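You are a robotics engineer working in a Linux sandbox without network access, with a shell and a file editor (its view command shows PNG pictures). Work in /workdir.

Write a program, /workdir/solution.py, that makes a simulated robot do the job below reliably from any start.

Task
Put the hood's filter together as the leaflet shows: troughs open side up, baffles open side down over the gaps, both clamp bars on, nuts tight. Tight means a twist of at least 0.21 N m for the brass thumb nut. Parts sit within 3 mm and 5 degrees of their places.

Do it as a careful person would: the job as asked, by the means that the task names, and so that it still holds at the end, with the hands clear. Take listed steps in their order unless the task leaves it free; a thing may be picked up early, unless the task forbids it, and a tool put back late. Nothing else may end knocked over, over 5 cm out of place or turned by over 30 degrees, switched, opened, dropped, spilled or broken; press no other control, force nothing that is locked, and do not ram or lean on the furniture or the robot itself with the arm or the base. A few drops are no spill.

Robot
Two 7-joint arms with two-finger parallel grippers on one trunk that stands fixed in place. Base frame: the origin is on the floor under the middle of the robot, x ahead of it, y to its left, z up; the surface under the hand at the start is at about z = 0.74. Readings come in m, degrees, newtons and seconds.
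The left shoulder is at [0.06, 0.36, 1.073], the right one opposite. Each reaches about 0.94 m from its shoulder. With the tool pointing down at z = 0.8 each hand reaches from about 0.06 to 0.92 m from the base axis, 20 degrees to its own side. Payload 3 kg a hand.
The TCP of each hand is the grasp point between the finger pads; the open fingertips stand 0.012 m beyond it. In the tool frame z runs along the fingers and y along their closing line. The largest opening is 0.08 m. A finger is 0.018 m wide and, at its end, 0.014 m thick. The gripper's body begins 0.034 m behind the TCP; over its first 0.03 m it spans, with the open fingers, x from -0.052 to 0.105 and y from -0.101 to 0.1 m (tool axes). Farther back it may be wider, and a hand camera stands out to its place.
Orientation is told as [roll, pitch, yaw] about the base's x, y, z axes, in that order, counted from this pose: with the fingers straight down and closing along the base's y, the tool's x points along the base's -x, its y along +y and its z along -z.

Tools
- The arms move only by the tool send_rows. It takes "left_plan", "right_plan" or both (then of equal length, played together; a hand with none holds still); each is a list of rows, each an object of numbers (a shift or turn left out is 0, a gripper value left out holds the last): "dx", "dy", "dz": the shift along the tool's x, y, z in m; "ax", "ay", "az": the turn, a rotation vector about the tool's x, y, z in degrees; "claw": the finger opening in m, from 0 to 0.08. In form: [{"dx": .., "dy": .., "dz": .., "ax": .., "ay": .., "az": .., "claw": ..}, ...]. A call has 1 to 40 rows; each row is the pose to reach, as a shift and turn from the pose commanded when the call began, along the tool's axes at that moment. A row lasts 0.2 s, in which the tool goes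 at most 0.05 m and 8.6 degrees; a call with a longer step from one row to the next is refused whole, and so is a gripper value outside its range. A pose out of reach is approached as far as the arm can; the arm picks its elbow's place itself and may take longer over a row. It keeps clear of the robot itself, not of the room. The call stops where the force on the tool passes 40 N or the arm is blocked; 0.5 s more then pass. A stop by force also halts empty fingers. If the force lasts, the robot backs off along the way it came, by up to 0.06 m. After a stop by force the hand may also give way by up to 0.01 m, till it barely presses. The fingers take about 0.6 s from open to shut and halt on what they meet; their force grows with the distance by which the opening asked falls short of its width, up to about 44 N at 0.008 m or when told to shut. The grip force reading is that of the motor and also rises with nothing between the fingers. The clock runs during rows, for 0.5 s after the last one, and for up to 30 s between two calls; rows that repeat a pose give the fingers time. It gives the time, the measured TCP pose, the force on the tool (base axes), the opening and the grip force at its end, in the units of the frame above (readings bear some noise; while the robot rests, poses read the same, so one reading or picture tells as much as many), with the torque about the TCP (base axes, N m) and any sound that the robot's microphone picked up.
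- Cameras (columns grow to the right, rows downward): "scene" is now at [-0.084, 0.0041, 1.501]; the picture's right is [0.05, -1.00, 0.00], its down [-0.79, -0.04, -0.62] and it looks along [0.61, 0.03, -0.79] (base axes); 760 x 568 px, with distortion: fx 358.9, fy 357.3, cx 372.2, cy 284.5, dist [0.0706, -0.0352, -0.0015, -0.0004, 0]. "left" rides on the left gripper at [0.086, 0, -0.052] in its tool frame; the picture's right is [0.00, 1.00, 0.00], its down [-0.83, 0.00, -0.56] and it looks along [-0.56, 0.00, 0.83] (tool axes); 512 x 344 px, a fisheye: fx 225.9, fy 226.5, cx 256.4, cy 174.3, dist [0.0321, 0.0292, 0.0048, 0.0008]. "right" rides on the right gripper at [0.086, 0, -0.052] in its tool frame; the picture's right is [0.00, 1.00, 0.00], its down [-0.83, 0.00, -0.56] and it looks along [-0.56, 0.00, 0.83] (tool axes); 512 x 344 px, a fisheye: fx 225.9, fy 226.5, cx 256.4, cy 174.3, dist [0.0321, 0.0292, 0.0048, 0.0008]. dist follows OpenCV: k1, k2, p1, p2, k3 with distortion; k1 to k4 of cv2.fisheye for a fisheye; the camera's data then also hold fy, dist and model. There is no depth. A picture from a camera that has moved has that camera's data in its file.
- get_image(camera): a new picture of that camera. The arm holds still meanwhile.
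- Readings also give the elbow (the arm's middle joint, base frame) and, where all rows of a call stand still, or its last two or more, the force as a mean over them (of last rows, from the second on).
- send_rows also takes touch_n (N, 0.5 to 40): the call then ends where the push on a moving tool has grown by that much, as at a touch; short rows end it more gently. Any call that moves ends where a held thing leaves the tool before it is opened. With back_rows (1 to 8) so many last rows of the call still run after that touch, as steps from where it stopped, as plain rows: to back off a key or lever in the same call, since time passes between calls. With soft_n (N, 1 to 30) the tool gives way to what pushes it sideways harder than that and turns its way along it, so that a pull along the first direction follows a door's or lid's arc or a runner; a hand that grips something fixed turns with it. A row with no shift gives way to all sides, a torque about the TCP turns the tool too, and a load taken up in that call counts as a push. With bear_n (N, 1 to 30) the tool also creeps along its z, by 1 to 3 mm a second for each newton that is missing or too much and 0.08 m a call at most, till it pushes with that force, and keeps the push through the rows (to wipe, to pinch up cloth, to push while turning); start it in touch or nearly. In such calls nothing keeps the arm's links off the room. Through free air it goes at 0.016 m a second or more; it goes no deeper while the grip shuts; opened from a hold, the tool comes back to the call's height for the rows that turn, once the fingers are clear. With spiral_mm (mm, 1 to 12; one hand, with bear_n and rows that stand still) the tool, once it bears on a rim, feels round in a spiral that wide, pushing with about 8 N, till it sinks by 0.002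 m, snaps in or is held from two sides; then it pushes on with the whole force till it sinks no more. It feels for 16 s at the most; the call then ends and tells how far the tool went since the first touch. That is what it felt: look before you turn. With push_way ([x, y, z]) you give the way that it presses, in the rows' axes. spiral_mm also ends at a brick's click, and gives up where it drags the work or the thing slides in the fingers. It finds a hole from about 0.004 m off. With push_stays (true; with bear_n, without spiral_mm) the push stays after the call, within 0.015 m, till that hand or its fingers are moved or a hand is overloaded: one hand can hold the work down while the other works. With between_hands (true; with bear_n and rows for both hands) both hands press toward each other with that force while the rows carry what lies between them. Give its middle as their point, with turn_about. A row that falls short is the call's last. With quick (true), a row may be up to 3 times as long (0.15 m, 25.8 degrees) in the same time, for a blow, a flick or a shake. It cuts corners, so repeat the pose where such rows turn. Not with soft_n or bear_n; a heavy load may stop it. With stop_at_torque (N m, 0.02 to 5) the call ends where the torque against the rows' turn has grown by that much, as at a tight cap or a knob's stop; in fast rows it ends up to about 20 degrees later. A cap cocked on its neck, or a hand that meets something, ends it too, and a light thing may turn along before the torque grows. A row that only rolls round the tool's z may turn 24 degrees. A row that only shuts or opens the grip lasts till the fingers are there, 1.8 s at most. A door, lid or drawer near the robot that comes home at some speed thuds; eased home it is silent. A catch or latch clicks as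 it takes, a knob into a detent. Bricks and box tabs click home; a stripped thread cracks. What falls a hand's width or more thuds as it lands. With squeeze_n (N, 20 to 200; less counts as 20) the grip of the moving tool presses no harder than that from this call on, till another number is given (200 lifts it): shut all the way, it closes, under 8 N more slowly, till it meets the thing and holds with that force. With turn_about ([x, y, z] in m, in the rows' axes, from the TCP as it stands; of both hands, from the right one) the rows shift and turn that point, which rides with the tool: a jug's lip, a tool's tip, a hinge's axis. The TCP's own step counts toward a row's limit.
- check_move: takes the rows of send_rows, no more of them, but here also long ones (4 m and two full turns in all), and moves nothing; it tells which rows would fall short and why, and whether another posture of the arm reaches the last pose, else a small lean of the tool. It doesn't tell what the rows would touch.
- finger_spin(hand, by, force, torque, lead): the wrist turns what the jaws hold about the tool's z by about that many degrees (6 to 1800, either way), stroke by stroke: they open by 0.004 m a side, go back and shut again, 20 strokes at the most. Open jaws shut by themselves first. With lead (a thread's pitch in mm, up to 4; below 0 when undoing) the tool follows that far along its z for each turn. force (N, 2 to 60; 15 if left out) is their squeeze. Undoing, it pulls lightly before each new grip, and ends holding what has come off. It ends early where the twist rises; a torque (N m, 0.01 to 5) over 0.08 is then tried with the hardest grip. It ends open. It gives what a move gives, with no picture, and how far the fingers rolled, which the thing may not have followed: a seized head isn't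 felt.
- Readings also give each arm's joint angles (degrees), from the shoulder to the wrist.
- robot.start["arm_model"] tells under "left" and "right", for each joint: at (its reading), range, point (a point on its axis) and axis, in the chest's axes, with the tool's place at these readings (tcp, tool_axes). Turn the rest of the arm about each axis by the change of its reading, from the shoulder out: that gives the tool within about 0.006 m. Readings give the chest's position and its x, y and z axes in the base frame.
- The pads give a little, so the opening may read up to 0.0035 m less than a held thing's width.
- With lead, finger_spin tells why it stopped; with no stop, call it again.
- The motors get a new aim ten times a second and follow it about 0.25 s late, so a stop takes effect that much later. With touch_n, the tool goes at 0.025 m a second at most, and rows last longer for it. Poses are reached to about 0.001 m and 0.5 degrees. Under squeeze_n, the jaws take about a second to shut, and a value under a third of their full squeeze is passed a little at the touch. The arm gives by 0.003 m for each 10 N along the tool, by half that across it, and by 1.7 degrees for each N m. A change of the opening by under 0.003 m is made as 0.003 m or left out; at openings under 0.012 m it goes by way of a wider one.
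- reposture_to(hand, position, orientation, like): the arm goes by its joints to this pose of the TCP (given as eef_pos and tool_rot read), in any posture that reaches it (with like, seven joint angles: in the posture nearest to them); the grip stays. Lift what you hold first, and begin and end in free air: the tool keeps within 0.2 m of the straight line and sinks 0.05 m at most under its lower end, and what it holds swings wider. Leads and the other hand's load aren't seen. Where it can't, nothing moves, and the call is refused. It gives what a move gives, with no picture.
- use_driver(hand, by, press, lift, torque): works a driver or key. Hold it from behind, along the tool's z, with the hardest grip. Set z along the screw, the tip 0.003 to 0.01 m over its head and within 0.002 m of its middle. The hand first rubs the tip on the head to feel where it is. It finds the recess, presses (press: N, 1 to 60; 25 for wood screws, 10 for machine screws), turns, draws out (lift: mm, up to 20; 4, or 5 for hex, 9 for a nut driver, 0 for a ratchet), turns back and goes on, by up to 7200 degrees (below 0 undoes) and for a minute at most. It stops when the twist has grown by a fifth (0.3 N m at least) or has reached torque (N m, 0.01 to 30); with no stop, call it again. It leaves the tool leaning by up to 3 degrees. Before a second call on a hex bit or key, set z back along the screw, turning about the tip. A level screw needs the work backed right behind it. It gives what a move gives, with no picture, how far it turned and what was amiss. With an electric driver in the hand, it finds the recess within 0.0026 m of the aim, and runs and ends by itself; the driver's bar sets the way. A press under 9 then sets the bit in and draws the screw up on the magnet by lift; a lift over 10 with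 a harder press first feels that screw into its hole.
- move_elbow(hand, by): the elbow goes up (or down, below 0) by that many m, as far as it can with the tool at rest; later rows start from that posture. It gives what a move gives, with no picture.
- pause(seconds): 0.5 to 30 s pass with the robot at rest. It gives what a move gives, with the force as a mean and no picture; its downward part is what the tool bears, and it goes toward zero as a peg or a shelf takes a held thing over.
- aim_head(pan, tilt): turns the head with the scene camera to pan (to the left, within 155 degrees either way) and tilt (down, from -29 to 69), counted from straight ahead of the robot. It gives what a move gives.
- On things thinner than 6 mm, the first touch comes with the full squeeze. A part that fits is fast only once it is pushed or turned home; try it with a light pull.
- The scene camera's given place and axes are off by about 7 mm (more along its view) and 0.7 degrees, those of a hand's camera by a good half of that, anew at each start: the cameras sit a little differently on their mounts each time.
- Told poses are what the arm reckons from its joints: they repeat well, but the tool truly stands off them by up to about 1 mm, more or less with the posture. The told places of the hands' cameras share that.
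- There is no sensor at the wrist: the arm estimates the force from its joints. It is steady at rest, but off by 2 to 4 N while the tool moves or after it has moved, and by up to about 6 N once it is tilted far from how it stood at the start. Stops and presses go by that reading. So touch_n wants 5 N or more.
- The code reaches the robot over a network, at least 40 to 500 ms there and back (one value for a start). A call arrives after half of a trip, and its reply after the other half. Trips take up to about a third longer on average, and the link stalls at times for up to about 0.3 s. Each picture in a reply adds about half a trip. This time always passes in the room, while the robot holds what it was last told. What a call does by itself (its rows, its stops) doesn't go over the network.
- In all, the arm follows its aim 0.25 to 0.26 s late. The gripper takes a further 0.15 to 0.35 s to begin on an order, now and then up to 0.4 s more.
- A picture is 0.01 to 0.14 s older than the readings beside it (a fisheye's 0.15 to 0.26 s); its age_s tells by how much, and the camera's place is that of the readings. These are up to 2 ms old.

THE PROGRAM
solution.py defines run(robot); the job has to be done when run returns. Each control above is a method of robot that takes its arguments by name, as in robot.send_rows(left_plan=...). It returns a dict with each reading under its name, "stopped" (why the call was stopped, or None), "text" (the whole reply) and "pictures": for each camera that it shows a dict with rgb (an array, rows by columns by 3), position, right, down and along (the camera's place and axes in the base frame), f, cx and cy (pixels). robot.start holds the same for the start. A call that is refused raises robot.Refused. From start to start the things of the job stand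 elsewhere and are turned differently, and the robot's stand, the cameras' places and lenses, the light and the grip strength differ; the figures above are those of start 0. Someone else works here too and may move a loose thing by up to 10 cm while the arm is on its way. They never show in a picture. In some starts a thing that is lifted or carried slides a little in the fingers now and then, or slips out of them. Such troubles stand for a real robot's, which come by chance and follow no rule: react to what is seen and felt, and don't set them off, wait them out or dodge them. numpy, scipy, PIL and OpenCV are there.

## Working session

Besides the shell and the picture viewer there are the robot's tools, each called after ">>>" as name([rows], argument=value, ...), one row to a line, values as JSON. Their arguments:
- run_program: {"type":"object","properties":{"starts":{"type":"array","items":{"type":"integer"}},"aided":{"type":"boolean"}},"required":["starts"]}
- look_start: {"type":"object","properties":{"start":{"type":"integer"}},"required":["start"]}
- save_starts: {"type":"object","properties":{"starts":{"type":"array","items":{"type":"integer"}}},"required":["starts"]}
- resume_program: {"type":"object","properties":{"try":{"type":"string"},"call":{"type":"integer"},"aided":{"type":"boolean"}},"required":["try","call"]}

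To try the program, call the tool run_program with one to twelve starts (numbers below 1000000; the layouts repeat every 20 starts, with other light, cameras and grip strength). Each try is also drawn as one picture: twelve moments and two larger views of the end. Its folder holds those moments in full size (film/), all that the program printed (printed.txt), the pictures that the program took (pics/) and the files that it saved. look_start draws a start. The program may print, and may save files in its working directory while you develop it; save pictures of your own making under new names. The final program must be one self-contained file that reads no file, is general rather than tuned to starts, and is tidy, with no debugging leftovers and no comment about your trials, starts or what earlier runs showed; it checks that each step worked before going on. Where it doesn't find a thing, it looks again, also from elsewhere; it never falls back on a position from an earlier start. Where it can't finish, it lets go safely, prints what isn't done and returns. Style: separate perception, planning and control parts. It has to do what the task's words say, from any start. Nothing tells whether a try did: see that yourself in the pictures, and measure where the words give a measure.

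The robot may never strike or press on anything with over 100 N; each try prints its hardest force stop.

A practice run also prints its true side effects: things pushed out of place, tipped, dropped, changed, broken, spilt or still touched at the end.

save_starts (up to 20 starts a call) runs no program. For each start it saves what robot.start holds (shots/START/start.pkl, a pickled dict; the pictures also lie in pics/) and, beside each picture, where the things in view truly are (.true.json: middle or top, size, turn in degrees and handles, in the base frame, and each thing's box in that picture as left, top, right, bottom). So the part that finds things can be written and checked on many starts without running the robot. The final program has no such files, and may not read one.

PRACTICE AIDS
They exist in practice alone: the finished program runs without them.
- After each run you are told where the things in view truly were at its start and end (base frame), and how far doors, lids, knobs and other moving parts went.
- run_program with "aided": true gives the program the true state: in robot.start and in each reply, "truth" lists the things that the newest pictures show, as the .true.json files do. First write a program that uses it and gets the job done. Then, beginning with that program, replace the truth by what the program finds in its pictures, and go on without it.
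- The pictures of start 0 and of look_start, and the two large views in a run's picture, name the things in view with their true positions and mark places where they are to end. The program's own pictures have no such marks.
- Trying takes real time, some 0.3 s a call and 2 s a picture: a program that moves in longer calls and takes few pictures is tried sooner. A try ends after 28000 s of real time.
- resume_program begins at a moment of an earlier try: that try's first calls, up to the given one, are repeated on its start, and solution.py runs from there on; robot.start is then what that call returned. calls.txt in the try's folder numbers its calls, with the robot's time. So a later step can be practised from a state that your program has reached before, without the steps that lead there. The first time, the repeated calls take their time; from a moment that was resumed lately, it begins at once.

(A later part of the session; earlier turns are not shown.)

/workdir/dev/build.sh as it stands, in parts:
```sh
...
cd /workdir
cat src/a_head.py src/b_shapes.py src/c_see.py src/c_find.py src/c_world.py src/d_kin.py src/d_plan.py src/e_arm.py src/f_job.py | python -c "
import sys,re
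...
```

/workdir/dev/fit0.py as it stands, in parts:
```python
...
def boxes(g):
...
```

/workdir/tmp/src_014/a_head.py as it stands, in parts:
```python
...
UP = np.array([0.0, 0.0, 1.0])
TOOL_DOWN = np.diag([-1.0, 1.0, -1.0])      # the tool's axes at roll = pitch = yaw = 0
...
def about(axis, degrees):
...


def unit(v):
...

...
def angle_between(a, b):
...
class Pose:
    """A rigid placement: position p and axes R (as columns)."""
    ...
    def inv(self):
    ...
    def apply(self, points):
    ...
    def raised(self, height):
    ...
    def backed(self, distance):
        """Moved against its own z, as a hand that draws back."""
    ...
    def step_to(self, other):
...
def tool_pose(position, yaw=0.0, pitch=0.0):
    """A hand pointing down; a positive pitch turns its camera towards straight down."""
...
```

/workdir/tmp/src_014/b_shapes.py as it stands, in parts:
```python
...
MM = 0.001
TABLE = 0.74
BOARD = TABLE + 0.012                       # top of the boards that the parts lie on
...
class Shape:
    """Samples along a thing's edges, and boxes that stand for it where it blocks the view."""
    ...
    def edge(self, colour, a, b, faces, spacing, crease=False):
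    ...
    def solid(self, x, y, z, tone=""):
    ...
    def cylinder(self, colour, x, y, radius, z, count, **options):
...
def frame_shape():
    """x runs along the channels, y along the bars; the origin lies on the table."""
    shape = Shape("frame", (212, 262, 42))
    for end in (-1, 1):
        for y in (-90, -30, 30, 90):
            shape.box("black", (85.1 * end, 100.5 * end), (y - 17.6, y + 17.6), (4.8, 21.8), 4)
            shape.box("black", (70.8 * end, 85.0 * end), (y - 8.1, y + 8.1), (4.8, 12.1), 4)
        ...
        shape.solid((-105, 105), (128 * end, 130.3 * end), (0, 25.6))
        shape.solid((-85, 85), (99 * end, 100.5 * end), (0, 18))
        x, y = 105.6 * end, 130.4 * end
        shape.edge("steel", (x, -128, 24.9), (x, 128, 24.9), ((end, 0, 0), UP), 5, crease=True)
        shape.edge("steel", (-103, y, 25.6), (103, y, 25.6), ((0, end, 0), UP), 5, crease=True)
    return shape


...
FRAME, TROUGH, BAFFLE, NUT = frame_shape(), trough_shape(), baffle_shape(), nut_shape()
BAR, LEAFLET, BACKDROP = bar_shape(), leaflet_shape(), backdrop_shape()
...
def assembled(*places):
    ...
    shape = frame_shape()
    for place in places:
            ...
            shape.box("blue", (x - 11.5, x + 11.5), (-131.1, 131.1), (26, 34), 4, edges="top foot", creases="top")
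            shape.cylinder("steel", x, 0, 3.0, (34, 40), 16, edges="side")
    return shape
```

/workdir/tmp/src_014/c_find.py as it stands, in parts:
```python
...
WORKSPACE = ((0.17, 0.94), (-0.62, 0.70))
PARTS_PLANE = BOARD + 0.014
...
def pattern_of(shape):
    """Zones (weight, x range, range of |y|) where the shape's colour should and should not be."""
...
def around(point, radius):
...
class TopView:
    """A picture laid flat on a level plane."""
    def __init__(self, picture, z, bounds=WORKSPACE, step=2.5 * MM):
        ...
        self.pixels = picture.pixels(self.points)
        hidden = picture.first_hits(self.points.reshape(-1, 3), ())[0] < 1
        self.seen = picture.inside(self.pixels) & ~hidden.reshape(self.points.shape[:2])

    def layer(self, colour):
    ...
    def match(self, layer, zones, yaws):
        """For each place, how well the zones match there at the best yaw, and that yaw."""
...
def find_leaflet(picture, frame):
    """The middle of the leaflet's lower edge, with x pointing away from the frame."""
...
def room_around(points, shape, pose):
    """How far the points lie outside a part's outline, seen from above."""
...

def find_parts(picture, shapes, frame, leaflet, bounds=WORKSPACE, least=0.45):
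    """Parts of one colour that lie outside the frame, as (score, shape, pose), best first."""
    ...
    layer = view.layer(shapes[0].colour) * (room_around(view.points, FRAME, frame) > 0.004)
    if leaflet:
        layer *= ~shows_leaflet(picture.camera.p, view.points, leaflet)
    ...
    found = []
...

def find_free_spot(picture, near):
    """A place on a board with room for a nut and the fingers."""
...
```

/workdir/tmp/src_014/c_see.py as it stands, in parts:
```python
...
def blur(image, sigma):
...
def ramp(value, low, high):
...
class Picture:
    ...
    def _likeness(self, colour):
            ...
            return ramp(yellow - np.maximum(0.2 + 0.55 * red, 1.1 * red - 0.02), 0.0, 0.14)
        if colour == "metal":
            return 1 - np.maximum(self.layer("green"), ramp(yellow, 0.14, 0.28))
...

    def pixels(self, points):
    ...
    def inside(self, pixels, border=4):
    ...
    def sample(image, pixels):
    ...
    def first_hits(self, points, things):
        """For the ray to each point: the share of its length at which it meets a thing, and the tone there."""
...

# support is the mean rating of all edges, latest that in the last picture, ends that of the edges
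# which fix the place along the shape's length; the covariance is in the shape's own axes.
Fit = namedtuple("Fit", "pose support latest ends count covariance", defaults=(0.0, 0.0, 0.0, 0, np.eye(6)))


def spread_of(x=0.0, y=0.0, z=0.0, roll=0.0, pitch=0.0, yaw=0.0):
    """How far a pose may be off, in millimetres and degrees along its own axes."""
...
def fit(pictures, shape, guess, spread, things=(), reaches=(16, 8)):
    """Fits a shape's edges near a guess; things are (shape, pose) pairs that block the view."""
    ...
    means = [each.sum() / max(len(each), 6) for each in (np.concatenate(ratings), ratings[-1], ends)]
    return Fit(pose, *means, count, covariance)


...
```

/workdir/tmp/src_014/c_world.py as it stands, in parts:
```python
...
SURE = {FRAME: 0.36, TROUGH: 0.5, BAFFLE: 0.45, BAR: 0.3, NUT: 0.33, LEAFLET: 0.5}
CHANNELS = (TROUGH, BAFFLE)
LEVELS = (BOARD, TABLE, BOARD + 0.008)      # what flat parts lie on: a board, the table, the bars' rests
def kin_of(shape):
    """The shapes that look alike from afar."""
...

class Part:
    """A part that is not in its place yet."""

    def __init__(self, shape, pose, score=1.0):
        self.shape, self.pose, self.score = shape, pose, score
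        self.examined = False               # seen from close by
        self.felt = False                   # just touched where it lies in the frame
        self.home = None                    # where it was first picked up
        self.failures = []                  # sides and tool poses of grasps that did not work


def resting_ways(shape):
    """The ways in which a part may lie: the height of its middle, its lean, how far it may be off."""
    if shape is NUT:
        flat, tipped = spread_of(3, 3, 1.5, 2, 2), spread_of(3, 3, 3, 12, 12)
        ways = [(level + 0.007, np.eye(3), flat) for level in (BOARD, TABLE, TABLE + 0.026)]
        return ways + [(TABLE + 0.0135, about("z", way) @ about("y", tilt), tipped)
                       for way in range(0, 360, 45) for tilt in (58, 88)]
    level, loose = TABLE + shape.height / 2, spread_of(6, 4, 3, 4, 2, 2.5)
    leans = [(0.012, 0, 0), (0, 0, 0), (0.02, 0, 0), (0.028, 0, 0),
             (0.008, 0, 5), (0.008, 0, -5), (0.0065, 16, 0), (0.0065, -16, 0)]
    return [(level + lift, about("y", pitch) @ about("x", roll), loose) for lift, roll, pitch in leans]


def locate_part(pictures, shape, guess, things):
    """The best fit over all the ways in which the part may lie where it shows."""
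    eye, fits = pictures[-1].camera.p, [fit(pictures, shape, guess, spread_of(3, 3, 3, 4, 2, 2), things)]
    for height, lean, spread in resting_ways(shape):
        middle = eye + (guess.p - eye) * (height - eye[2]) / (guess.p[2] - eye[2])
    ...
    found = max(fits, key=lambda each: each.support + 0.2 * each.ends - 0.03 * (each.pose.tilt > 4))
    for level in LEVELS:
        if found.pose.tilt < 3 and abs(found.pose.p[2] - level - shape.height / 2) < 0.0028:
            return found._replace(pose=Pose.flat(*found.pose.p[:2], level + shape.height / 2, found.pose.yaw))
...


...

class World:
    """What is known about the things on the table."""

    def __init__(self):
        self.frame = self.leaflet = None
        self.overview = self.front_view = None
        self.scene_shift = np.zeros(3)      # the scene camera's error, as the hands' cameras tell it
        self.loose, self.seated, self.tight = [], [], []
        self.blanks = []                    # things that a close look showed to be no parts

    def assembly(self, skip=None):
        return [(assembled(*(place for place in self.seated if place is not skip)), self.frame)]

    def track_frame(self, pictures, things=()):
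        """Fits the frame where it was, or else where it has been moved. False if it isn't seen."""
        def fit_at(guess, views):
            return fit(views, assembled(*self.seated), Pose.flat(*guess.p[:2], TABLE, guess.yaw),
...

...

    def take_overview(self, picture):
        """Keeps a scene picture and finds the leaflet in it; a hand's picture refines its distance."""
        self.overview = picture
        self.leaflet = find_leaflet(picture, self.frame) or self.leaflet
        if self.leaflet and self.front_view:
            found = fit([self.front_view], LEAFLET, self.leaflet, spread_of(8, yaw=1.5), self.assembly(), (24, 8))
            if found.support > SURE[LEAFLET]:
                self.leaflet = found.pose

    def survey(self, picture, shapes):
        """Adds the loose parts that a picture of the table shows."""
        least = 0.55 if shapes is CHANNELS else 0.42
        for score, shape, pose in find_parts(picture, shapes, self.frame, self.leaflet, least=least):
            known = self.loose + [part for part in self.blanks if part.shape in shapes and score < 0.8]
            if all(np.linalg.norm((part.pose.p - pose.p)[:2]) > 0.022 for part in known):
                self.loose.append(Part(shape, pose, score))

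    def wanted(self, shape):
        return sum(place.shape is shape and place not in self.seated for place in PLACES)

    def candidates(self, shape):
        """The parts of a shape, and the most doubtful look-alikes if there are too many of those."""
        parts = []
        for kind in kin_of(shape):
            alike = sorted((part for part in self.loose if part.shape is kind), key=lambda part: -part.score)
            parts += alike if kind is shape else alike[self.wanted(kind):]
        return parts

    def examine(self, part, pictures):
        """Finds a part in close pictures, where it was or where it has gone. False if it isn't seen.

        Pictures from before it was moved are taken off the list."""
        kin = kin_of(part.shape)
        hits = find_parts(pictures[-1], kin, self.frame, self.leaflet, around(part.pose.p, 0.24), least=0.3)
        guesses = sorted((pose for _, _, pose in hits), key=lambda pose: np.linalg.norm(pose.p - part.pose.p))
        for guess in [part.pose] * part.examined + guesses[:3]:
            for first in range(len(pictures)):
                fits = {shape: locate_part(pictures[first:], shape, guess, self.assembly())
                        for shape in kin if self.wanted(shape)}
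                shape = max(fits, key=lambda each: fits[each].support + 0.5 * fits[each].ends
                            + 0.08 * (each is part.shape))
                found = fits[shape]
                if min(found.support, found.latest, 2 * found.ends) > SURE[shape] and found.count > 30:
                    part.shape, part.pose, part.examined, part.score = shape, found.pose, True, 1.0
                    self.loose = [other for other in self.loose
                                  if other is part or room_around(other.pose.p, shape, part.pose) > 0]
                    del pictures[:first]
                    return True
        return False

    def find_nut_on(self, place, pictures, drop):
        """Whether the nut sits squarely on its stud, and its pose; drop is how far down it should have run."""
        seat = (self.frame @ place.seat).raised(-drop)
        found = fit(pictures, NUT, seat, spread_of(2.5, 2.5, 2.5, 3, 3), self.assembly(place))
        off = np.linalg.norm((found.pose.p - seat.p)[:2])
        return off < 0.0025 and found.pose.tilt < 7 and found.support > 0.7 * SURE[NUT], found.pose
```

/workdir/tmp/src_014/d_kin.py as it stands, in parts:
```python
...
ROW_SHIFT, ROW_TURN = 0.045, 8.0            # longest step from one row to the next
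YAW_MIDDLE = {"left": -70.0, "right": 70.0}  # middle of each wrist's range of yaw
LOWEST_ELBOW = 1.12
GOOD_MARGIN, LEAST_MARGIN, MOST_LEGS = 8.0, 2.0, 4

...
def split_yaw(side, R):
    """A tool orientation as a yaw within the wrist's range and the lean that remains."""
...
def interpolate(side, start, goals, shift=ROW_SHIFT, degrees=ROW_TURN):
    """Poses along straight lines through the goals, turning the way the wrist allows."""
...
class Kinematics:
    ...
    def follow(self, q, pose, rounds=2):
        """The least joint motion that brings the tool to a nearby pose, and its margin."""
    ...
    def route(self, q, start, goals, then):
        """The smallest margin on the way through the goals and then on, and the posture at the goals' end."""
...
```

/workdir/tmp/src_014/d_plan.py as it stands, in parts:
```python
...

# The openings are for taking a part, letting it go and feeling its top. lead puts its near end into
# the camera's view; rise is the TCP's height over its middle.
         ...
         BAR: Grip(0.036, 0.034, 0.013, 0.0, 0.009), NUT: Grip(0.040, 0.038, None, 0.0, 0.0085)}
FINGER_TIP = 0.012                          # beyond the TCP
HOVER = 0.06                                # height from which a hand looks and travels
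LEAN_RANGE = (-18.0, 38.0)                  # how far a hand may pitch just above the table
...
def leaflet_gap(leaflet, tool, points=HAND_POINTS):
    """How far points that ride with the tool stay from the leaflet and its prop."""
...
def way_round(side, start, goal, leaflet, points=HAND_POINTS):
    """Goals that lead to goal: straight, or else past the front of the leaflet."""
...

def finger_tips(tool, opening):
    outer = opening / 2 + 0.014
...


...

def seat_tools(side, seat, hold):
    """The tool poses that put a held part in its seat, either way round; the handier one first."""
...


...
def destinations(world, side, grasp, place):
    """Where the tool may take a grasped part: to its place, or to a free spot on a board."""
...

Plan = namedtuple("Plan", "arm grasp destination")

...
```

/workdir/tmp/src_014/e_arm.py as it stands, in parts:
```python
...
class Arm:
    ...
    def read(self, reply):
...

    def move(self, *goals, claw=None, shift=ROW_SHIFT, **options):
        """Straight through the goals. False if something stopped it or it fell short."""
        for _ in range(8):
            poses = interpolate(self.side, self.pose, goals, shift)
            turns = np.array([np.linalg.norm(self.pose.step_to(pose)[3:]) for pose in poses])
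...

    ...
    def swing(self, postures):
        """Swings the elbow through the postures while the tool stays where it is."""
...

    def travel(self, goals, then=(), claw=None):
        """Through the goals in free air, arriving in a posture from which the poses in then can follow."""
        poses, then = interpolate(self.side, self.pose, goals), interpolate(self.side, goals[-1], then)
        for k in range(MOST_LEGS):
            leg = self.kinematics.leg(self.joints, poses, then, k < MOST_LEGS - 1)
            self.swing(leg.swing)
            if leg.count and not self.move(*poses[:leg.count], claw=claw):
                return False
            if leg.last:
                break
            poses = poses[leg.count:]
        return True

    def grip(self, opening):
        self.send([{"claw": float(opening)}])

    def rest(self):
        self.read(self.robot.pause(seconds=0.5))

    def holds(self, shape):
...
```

```bash
cd /workdir && python - <<'E'
import re
def sub(path, old, new, count=1):
    s=open(path).read(); assert old in s, (path, old[:60]); open(path,'w').write(s.replace(old,new,count))
def cut(path, start, end, new):
    s=open(path).read(); a=s.index(start); b=s.index(end,a) if end else len(s); open(path,'w').write(s[:a]+new+s[b:])

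# ---- shapes
sub('src/b_shapes.py','''            shape.cylinder("steel", x, 0, 3.0, (34, 40), 16, edges="side")
''','''            shape.cylinder("steel", x, 0, 3.0, (34, 40), 16, edges="side")
            for end in (-1, 1):             # short, but they alone fix the place along the bar
                y = 131.1 * end
                shape.edge("blue", (x - 10, y, 34), (x + 10, y, 34), ((0, end, 0), UP), 0.8, crease=True)
''')
sub('src/b_shapes.py','''        shape.solid((-85, 85), (99 * end, 100.5 * end), (0, 18))
''','''        shape.solid((-85, 85), (99 * end, 100.5 * end), (0, 18))
        for y, top in ((-121, 38), (0, 42), (121, 38)):                             # pins and stud
            shape.solid((92 * end, 96 * end), (y - 2, y + 2), (0, top))
''')

# ---- fit: how many end samples were in view
sub('src/c_see.py','''# support is the mean rating of all edges, latest that in the last picture, ends that of the edges
# which fix the place along the shape's length; the covariance is in the shape's own axes.
Fit = namedtuple("Fit", "pose support latest ends count covariance", defaults=(0.0, 0.0, 0.0, 0, np.eye(6)))
''','''# support is the mean rating of all edges, latest that in the last picture, ends that of the edges
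# which fix the place along the shape's length. The counts are per picture, and the covariance is in
# the shape's own axes.
Fit = namedtuple("Fit", "pose support latest ends count end_count covariance",
                 defaults=(0.0, 0.0, 0.0, 0, 0, np.eye(6)))
''')
sub('src/c_see.py','''    return Fit(pose, *means, count, covariance)''','''    return Fit(pose, *means, count // len(pictures), len(ends) // len(pictures), covariance)''')

# ---- finding
cut('src/c_find.py','def find_parts(','    if leaflet:','''def find_parts(picture, shapes, frame, seated, leaflet, bounds=WORKSPACE, least=0.45):
    """Loose parts of one colour as (score, shape, pose), best first. Steel counts only outside the frame."""
    is_nut = shapes[0] is NUT
    view = TopView(picture, PARTS_PLANE - (0.006 if is_nut else 0), bounds)
    layer = view.layer(shapes[0].colour)
    if shapes[0].colour == "steel":
        layer *= room_around(view.points, FRAME, frame) > 0.004
    else:
        layer *= ~view.shows([(outline_of(place.shape), frame @ place.seat)
                              for place in seated if place.shape in shapes])
''')
sub('src/c_find.py','''        hidden = picture.first_hits(self.points.reshape(-1, 3), ())[0] < 1
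        self.seen = picture.inside(self.pixels) & ~hidden.reshape(self.points.shape[:2])
''','''        self.seen = picture.inside(self.pixels) & ~self.shows([])

    def shows(self, things):
        """Where the picture shows the hand or one of the things."""
        hits = self.picture.first_hits(self.points.reshape(-1, 3), things)[0]
        return np.isfinite(hits).reshape(self.points.shape[:2])
''')
sub('src/c_find.py','''def find_parts(''','''def outline_of(shape):
    """A box round a seated part, with room for a nut to run down and for the camera's error."""
    outline = Shape("outline")
    x, y = np.array([shape.length, shape.width]) / MM / 2 + 4
    outline.solid((-x, x), (-y, y), (-13, shape.height / MM / 2 + 1))
    return outline


def find_parts(''')
sub('src/c_find.py','''def find_free_spot(''','''def find_fallen(picture, before, shape, frame):
    """A channel that has come to lie on the frame since an earlier picture from the same place, or None."""
    view = TopView(picture, TABLE + 0.034, around(frame.p, 0.3))
    change = picture.light - before.light
    change = np.abs(change - np.median(change)) + np.linalg.norm(picture.chroma - before.chroma, axis=2)
    layer = ramp(picture.sample(change, view.pixels), 0.05, 0.2) * view.layer("metal")
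    score, yaws = view.match(layer, pattern_of(shape), np.arange(-90, 90, 3))
    score[room_around(view.points, FRAME, frame) > 0.06] = -9
    score, pose = view.best(score, yaws)
    return pose.raised(-shape.height / 2) if score > 0.2 else None


def find_free_spot(''')

# ---- world
cut('src/c_world.py','class Part:','def locate_part(','''class Part:
    """A part that is not in its place yet."""

    def __init__(self, shape, pose, score=1.0):
        self.shape, self.pose, self.score = shape, pose, score
        self.evidence = max(score - 0.7, 0.02)      # that it has this shape rather than one of its kin
        self.picture = None                 # the last one that showed it from close by
        self.felt = False                   # just touched where it lies in the frame


def resting_ways(shape, on_frame):
    """The ways in which a part may lie: the height of its middle, its lean, how far it may be off."""
    if shape is NUT:
        flat, tipped = spread_of(3, 3, 1.5, 2, 2), spread_of(3, 3, 3, 12, 12)
        lifts = (0.007, 0.022, 0.026, 0.034, 0.04) if on_frame else (0.012, 0)
        return ([(TABLE + lift + 0.007, np.eye(3), flat) for lift in lifts]
                + [(TABLE + 0.0135 + 0.018 * on_frame, about("z", way) @ about("y", tilt), tipped)
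                   for way in range(0, 360, 45) for tilt in (58, 88)])
    leans = [(0.012, 0, 0), (0, 0, 0), (0.02, 0, 0), (0.028, 0, 0),
             (0.008, 0, 5), (0.008, 0, -5), (0.0065, 16, 0), (0.0065, -16, 0)]
    if on_frame:
        leans += [(0.036, 0, 0)] + [(lift + 0.016, roll, pitch) for lift, roll, pitch in leans[4:]]
    return [(TABLE + shape.height / 2 + lift, about("y", pitch) @ about("x", roll), spread_of(6, 4, 3, 4, 2, 2.5))
            for lift, roll, pitch in leans]


''')
sub('src/c_world.py','def locate_part(pictures, shape, guess, things):','def locate_part(pictures, shape, guess, things, on_frame):')
sub('src/c_world.py','in resting_ways(shape):','in resting_ways(shape, on_frame):')
sub('src/c_world.py','    for level in LEVELS:\n','    for level in () if on_frame else LEVELS:\n')
cut('src/c_world.py','class World:','    def assembly(','''class World:
    """What is known about the things on the table."""

    def __init__(self):
        self.frame = self.leaflet = None
        self.overview = self.front_view = None
        self.references = {}                # for a number of seated parts, the first overview with them
        self.scene_shift = np.zeros(3)      # the scene camera's error, as the hands' cameras tell it
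        self.loose, self.seated, self.tight = [], [], []
        self.blanks = []                    # things that a close look showed to be no parts
        self.failures = []                  # sides and tool poses of grasps that did not work

    def on_frame(self, pose):
        return room_around(pose.p, FRAME, self.frame) < 0.03

''')
cut('src/c_world.py','    def take_overview(','    def wanted(','''    def take_overview(self, picture):
        """Keeps a scene picture and finds the leaflet in it; a hand's picture refines its distance."""
        self.overview = picture
        self.references.setdefault(len(self.seated), picture)
        self.leaflet = find_leaflet(picture, self.frame) or self.leaflet
        if self.leaflet and self.front_view:
            found = fit([self.front_view], LEAFLET, self.leaflet, spread_of(8, yaw=1.5), self.assembly(), (24, 8))
            if found.support > SURE[LEAFLET]:
                self.leaflet = found.pose

    def survey(self, picture, shape, earlier):
        """Adds the loose parts that a picture shows, keeping what is known of the earlier ones."""
        sightings = [sighting for shapes, least in ((CHANNELS, 0.55), ((BAR,), 0.42), ((NUT,), 0.42))
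                     for sighting in find_parts(picture, shapes, self.frame, self.seated, self.leaflet, least=least)]
        if picture is self.overview and shape in CHANNELS:
            fallen = find_fallen(picture, self.references[len(self.seated)], shape, self.frame)
            sightings = [(1.0, shape, fallen)] * bool(fallen) + sightings
        for score, kind, pose in sightings:
            def here(parts):
                return [part for part in parts if part.shape in kin_of(kind)
                        and np.linalg.norm((part.pose.p - pose.p)[:2]) < 0.025]
            if not here(self.loose) and len(here(self.blanks)) < (1 if score < 0.8 else 3):
                known = [part for part in here(earlier) if part.picture]
                self.loose.append(known[0] if known else Part(kind, pose, score))

''')
sub('src/c_world.py','key=lambda part: -part.score)','key=lambda part: -part.evidence)')
cut('src/c_world.py','    def examine(','    def find_nut_on(','''    def examine(self, part, pictures):
        """Finds a part in close pictures, where it was or where it has gone. False if it isn't seen.

        Pictures from before it was moved are taken off the list."""
        kin = [shape for shape in kin_of(part.shape) if self.wanted(shape)]
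        hits = find_parts(pictures[-1], kin, self.frame, self.seated, self.leaflet, around(part.pose.p, 0.24), 0.3)
        guesses = sorted((pose for _, _, pose in hits), key=lambda pose: np.linalg.norm(pose.p - part.pose.p))
        for guess in [part.pose] * bool(part.picture or self.on_frame(part.pose)) + guesses[:3]:
            for first in range(len(pictures)):
                fits = {shape: locate_part(pictures[first:], shape, guess, self.assembly(), self.on_frame(guess))
                        for shape in kin}
                rating = {shape: found.support + 0.01 * found.ends * found.end_count
                          + part.evidence * (shape is part.shape) for shape, found in fits.items()}
                shape = max(kin, key=rating.get)
                if self.is_loose(shape, fits[shape]):
                    part.evidence = rating[shape] - min(rating.values())
                    part.shape, part.pose, part.picture, part.score = shape, fits[shape].pose, pictures[-1], 1.0
                    self.loose = [other for other in self.loose if other is part or other.shape not in kin
                                  or room_around(other.pose.p, shape, part.pose) > -0.005]
                    del pictures[:first]
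                    return True
        return False

    def is_loose(self, shape, found):
        """Whether a fit is a good one, and not of a part that is in its place already."""
        seats = [self.frame @ place.seat for place in self.seated if place.shape in kin_of(shape)]
        return (min(found.support, found.latest, 2 * found.ends) > SURE[shape] and found.count > 30
                and all(np.linalg.norm(found.pose.p - seat.p) > 0.009 for seat in seats))

    def level_under(self, points, part):
        """The height of what lies under each of the points, apart from the part itself."""
        level = np.full(len(points), TABLE)
        if part.picture:
            on_board = part.picture.pixels(points * (1, 1, 0) + BOARD * UP)
            level[part.picture.sample(part.picture.layer("board"), on_board[None])[0] > 0.5] = BOARD
        for shape, pose in self.assembly() + [(other.shape, other.pose) for other in self.loose if other is not part]:
            local = pose.inv().apply(points)[:, None, :2]
            over = ((local > shape.boxes[:, 0, :2] - 2 * MM) & (local < shape.boxes[:, 1, :2] + 2 * MM)).all(2)
            level = np.maximum(level, np.where(over, pose.p[2] + shape.boxes[:, 1, 2], 0).max(1))
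        return level

''')
sub('src/c_world.py','off < 0.0025 and','off < 0.005 and')
sub('src/c_see.py','''        if colour == "metal":''','''        if colour == "board":               # with its wooden rim
            return cv2.dilate(blur(self.layer("green"), 1.5), np.ones((15, 15)))
        if colour == "metal":''')

# ---- planning
cut('src/d_plan.py','# The openings are','FINGER_TIP =','''# The openings are for taking a part, letting it go and feeling its top; rise is the TCP's height over
# its middle.
Grip = namedtuple("Grip", "opening release feel rise")
GRIPS = {TROUGH: Grip(0.050, 0.047, 0.028, 0.0075), BAFFLE: Grip(0.050, 0.046, 0.018, 0.0075),
         BAR: Grip(0.036, 0.034, 0.013, 0.009), NUT: Grip(0.040, 0.038, None, 0.0085)}
''')
cut('src/d_plan.py','def finger_tips(','def seat_tools(','''def finger_tips(tool, shape):
    """Points on the ground that the finger tips cover while they shut on a part."""
    reach = np.linspace(shape.width / 2 + 0.003, GRIPS[shape].opening / 2 + 0.014, 6)
    return tool.apply([(x, side * y, FINGER_TIP) for x in np.linspace(-0.009, 0.009, 5)
                       for side in (-1, 1) for y in reach])


class Grasp:
    """A way to take a part: the tool's pose, and the part's pose in the tool's axes."""

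    def __init__(self, world, part, tool, body, cost, lean=None):
        tips = finger_tips(tool, part.shape)
        above_table, above_all = (max(0.0, np.max(level + 0.0015 - tips[:, 2]))
                                  for level in (TABLE, world.level_under(tips, part)))
        self.tool = tool.backed(above_all if above_all < SHALLOWEST else above_table)
        self.part, self.hold, self.hover = part, self.tool.inv() @ body, self.tool.backed(HOVER)
        self.cost = cost + 2000 * min(above_all, SHALLOWEST) + 20 * (above_all >= SHALLOWEST)
        self.lean = lean                    # the pitch at which to set it down first, if it has to be


def long_grasps(world, arm, part):
    """Across the middle of a channel or bar, or somewhat along it. A channel's near end has to be in view."""
    lead = max(0.0, part.shape.length / 2 - arm.mount.p[0]) * (part.shape in CHANNELS)
    for flip in (0, 180):
        body = part.pose @ Pose.flat(0, 0, 0, flip)
        for extra in (0.0, 0.018, 0.036, 0.054):
            tool = body @ Pose((-lead - extra, 0, GRIPS[part.shape].rise), TOOL_DOWN)
            yield Grasp(world, part, tool, body, 250 * extra)


def nut_grasps(world, arm, part):
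    """Across the rim. A nut that is tipped, or needs a leaning hand, is laid flat first."""
    tipped = part.pose.tilt > 20
    axis = part.pose.R[:, 2] if tipped else UP
    facing = math.degrees(math.atan2(-axis[1], -axis[0]))
    middle = part.pose.p + 0.002 * axis + 0.004 * tipped * unit(axis * (1, 1, 0))
    for yaw in (facing, facing + 180) if tipped else range(0, 360, 30):
        for pitch in (0, -14, 14, 24, 34) if tipped else (0, 26):
            tool = tool_pose(middle, yaw, pitch).backed(GRIPS[NUT].rise - 0.002)
            side = tool.R[:, 1]
            body = Pose(part.pose.p, np.array([np.cross(side, axis), side, axis]).T)
            tilt = part.pose.tilt * tipped * (1 if yaw == facing else -1)
            lean = float(np.clip(pitch + tilt, *LEAN_RANGE)) if tipped or pitch else None
            cost = 0.0 if lean is None else 20 + 0.1 * abs(pitch) + max(0, abs(pitch + tilt - lean) - 52)
            yield Grasp(world, part, tool, body, cost, lean)


def failure_cost(world, arm, tool):
    """Grasps that are like ones which have failed cost the more, the more alike they are."""
    cost = 0.0
    for side, failed in world.failures:
        distance = np.linalg.norm(tool.p - failed.p)
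        cost += 3 * (distance < 0.06)
        if side == arm.side and distance < 0.012 and angle_between(tool.R[:, 2], failed.R[:, 2]) < 8:
            cost += 8 + 8 * (angle_between(tool.R[:, 0], failed.R[:, 0]) < 10)
    return cost


def grasp_cost(world, arm, grasp, shape):
    """What speaks against a grasp, apart from the arm's reach."""
    part, tool = grasp.part, grasp.tool
    yaw, now = split_yaw(arm.side, tool.R)[0], split_yaw(arm.side, arm.pose.R)[0]
    return (grasp.cost + failure_cost(world, arm, tool) - 100 * world.on_frame(part.pose)
            + 40 * (1 - part.score) + 40 * (part.shape is not shape)
            + 2500 * np.clip(0.01 - leaflet_gap(world.leaflet, tool), 0, 0.03)
            + 60 * max(0.0, arm.sign * (world.frame.p[1] - tool.p[1]))
            + 10 * np.linalg.norm(part.pose.p - world.frame.p)
            + 0.03 * abs(yaw - 0.7 * YAW_MIDDLE[arm.side]) + 0.02 * abs(yaw - now))


''')
sub('src/d_plan.py','HOVER = 0.06 ','SHALLOWEST = 0.0065                         # how far a grasp may be drawn back\nHOVER = 0.06 ')
cut('src/d_plan.py','Plan = namedtuple',None,'''Plan = namedtuple("Plan", "arm grasp destination cost")


def plan_pick(world, arms, parts, place, first_cost=lambda arm: 0.0):
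    """The cheapest way to grasp one of the parts and take it to its destination, or None."""
    options = [(grasp_cost(world, arm, grasp, place.shape) + first_cost(arm), arm, grasp)
               for arm in arms for part in parts
               for grasp in (nut_grasps if part.shape is NUT else long_grasps)(world, arm, part)]
    best = None
    for cost, arm, grasp in sorted(options, key=lambda option: option[0]):
        if best and best.cost < cost + 1:
            break
        way = way_round(arm.side, arm.pose, grasp.hover, world.leaflet)
        margin, q = arm.kinematics.route(arm.joints, arm.pose, way, [grasp.tool])
        for tool in destinations(world, arm.side, grasp, place) if margin > 0 else ():
            way = way_round(arm.side, grasp.hover, tool.raised(HOVER), world.leaflet)
            onward = arm.kinematics.route(q, grasp.hover, way, [tool])[0]
            total = cost + 10 * max(0.0, SAFE_MARGIN - min(margin, onward))
            if best is None or total < best.cost:
                best = Plan(arm, grasp, tool, total)
            if onward > min(margin, SAFE_MARGIN):
                break
    return best
''')
sub('src/d_kin.py','GOOD_MARGIN, LEAST_MARGIN, MOST_LEGS = 8.0, 2.0, 4','GOOD_MARGIN, SAFE_MARGIN, LEAST_MARGIN = 8.0, 6.5, 2.0      # degrees to the joints\' limits\nMOST_LEGS = 4')

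# ---- arm
sub('src/e_arm.py','def move(self, *goals, claw=None, shift=ROW_SHIFT, **options):','def move(self, *goals, claw=None, **options):')
sub('src/e_arm.py','interpolate(self.side, self.pose, goals, shift)','interpolate(self.side, self.pose, goals)')
cut('src/e_arm.py','    def travel(','    def grip(','''    def travel(self, goals, then=(), claw=None):
        """Through the goals in free air, arriving in a posture from which the poses in then can follow."""
        poses, then = interpolate(self.side, self.pose, goals), interpolate(self.side, goals[-1], then)
        for k in range(MOST_LEGS + 2):
            leg = self.kinematics.leg(self.joints, poses, then, k < MOST_LEGS + 1)
            self.swing(leg.swing)
            if leg.count == 0 or self.move(*poses[:leg.count], claw=claw):
                if leg.last:
                    return True
                poses = poses[leg.count:]
            elif self.stopped:
                break
            else:                           # the arm fell short: go on from there, in another posture
                steps = np.array([self.pose.step_to(pose) for pose in poses[:leg.count]])
                reached = np.linalg.norm(steps / spread_of(45, 45, 45, 8, 8, 8), axis=1).argmin()
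                poses = interpolate(self.side, self.pose, poses[reached:])
        return False

''')
E
grep -n "examined\|\.home\|failures\|\.lead" src/*.py
```

```text
src/c_world.py:83:        self.failures = []                  # sides and tool poses of grasps that did not work
src/d_plan.py:109:    for side, failed in world.failures:
src/e_arm.py:18:        self.home = tool_pose((0.42, 0.56 * self.sign, 0.98))
src/f_job.py:36:            self.go(self.arm.home)
src/f_job.py:192:        world.blanks += [part] * (not part.examined)
src/f_job.py:198:        part.failures.append((arm.side, grasp.tool))
src/f_job.py:210:        part.failures.pop()
src/f_job.py:211:        self.held, self.hold, part.home = part, hold, part.home or part.pose
src/f_job.py:227:        part.pose, part.examined = pose, True
src/f_job.py:385:                self.set_down(seat_tools(self.arm.side, self.held.home, self.hold)[0])
```

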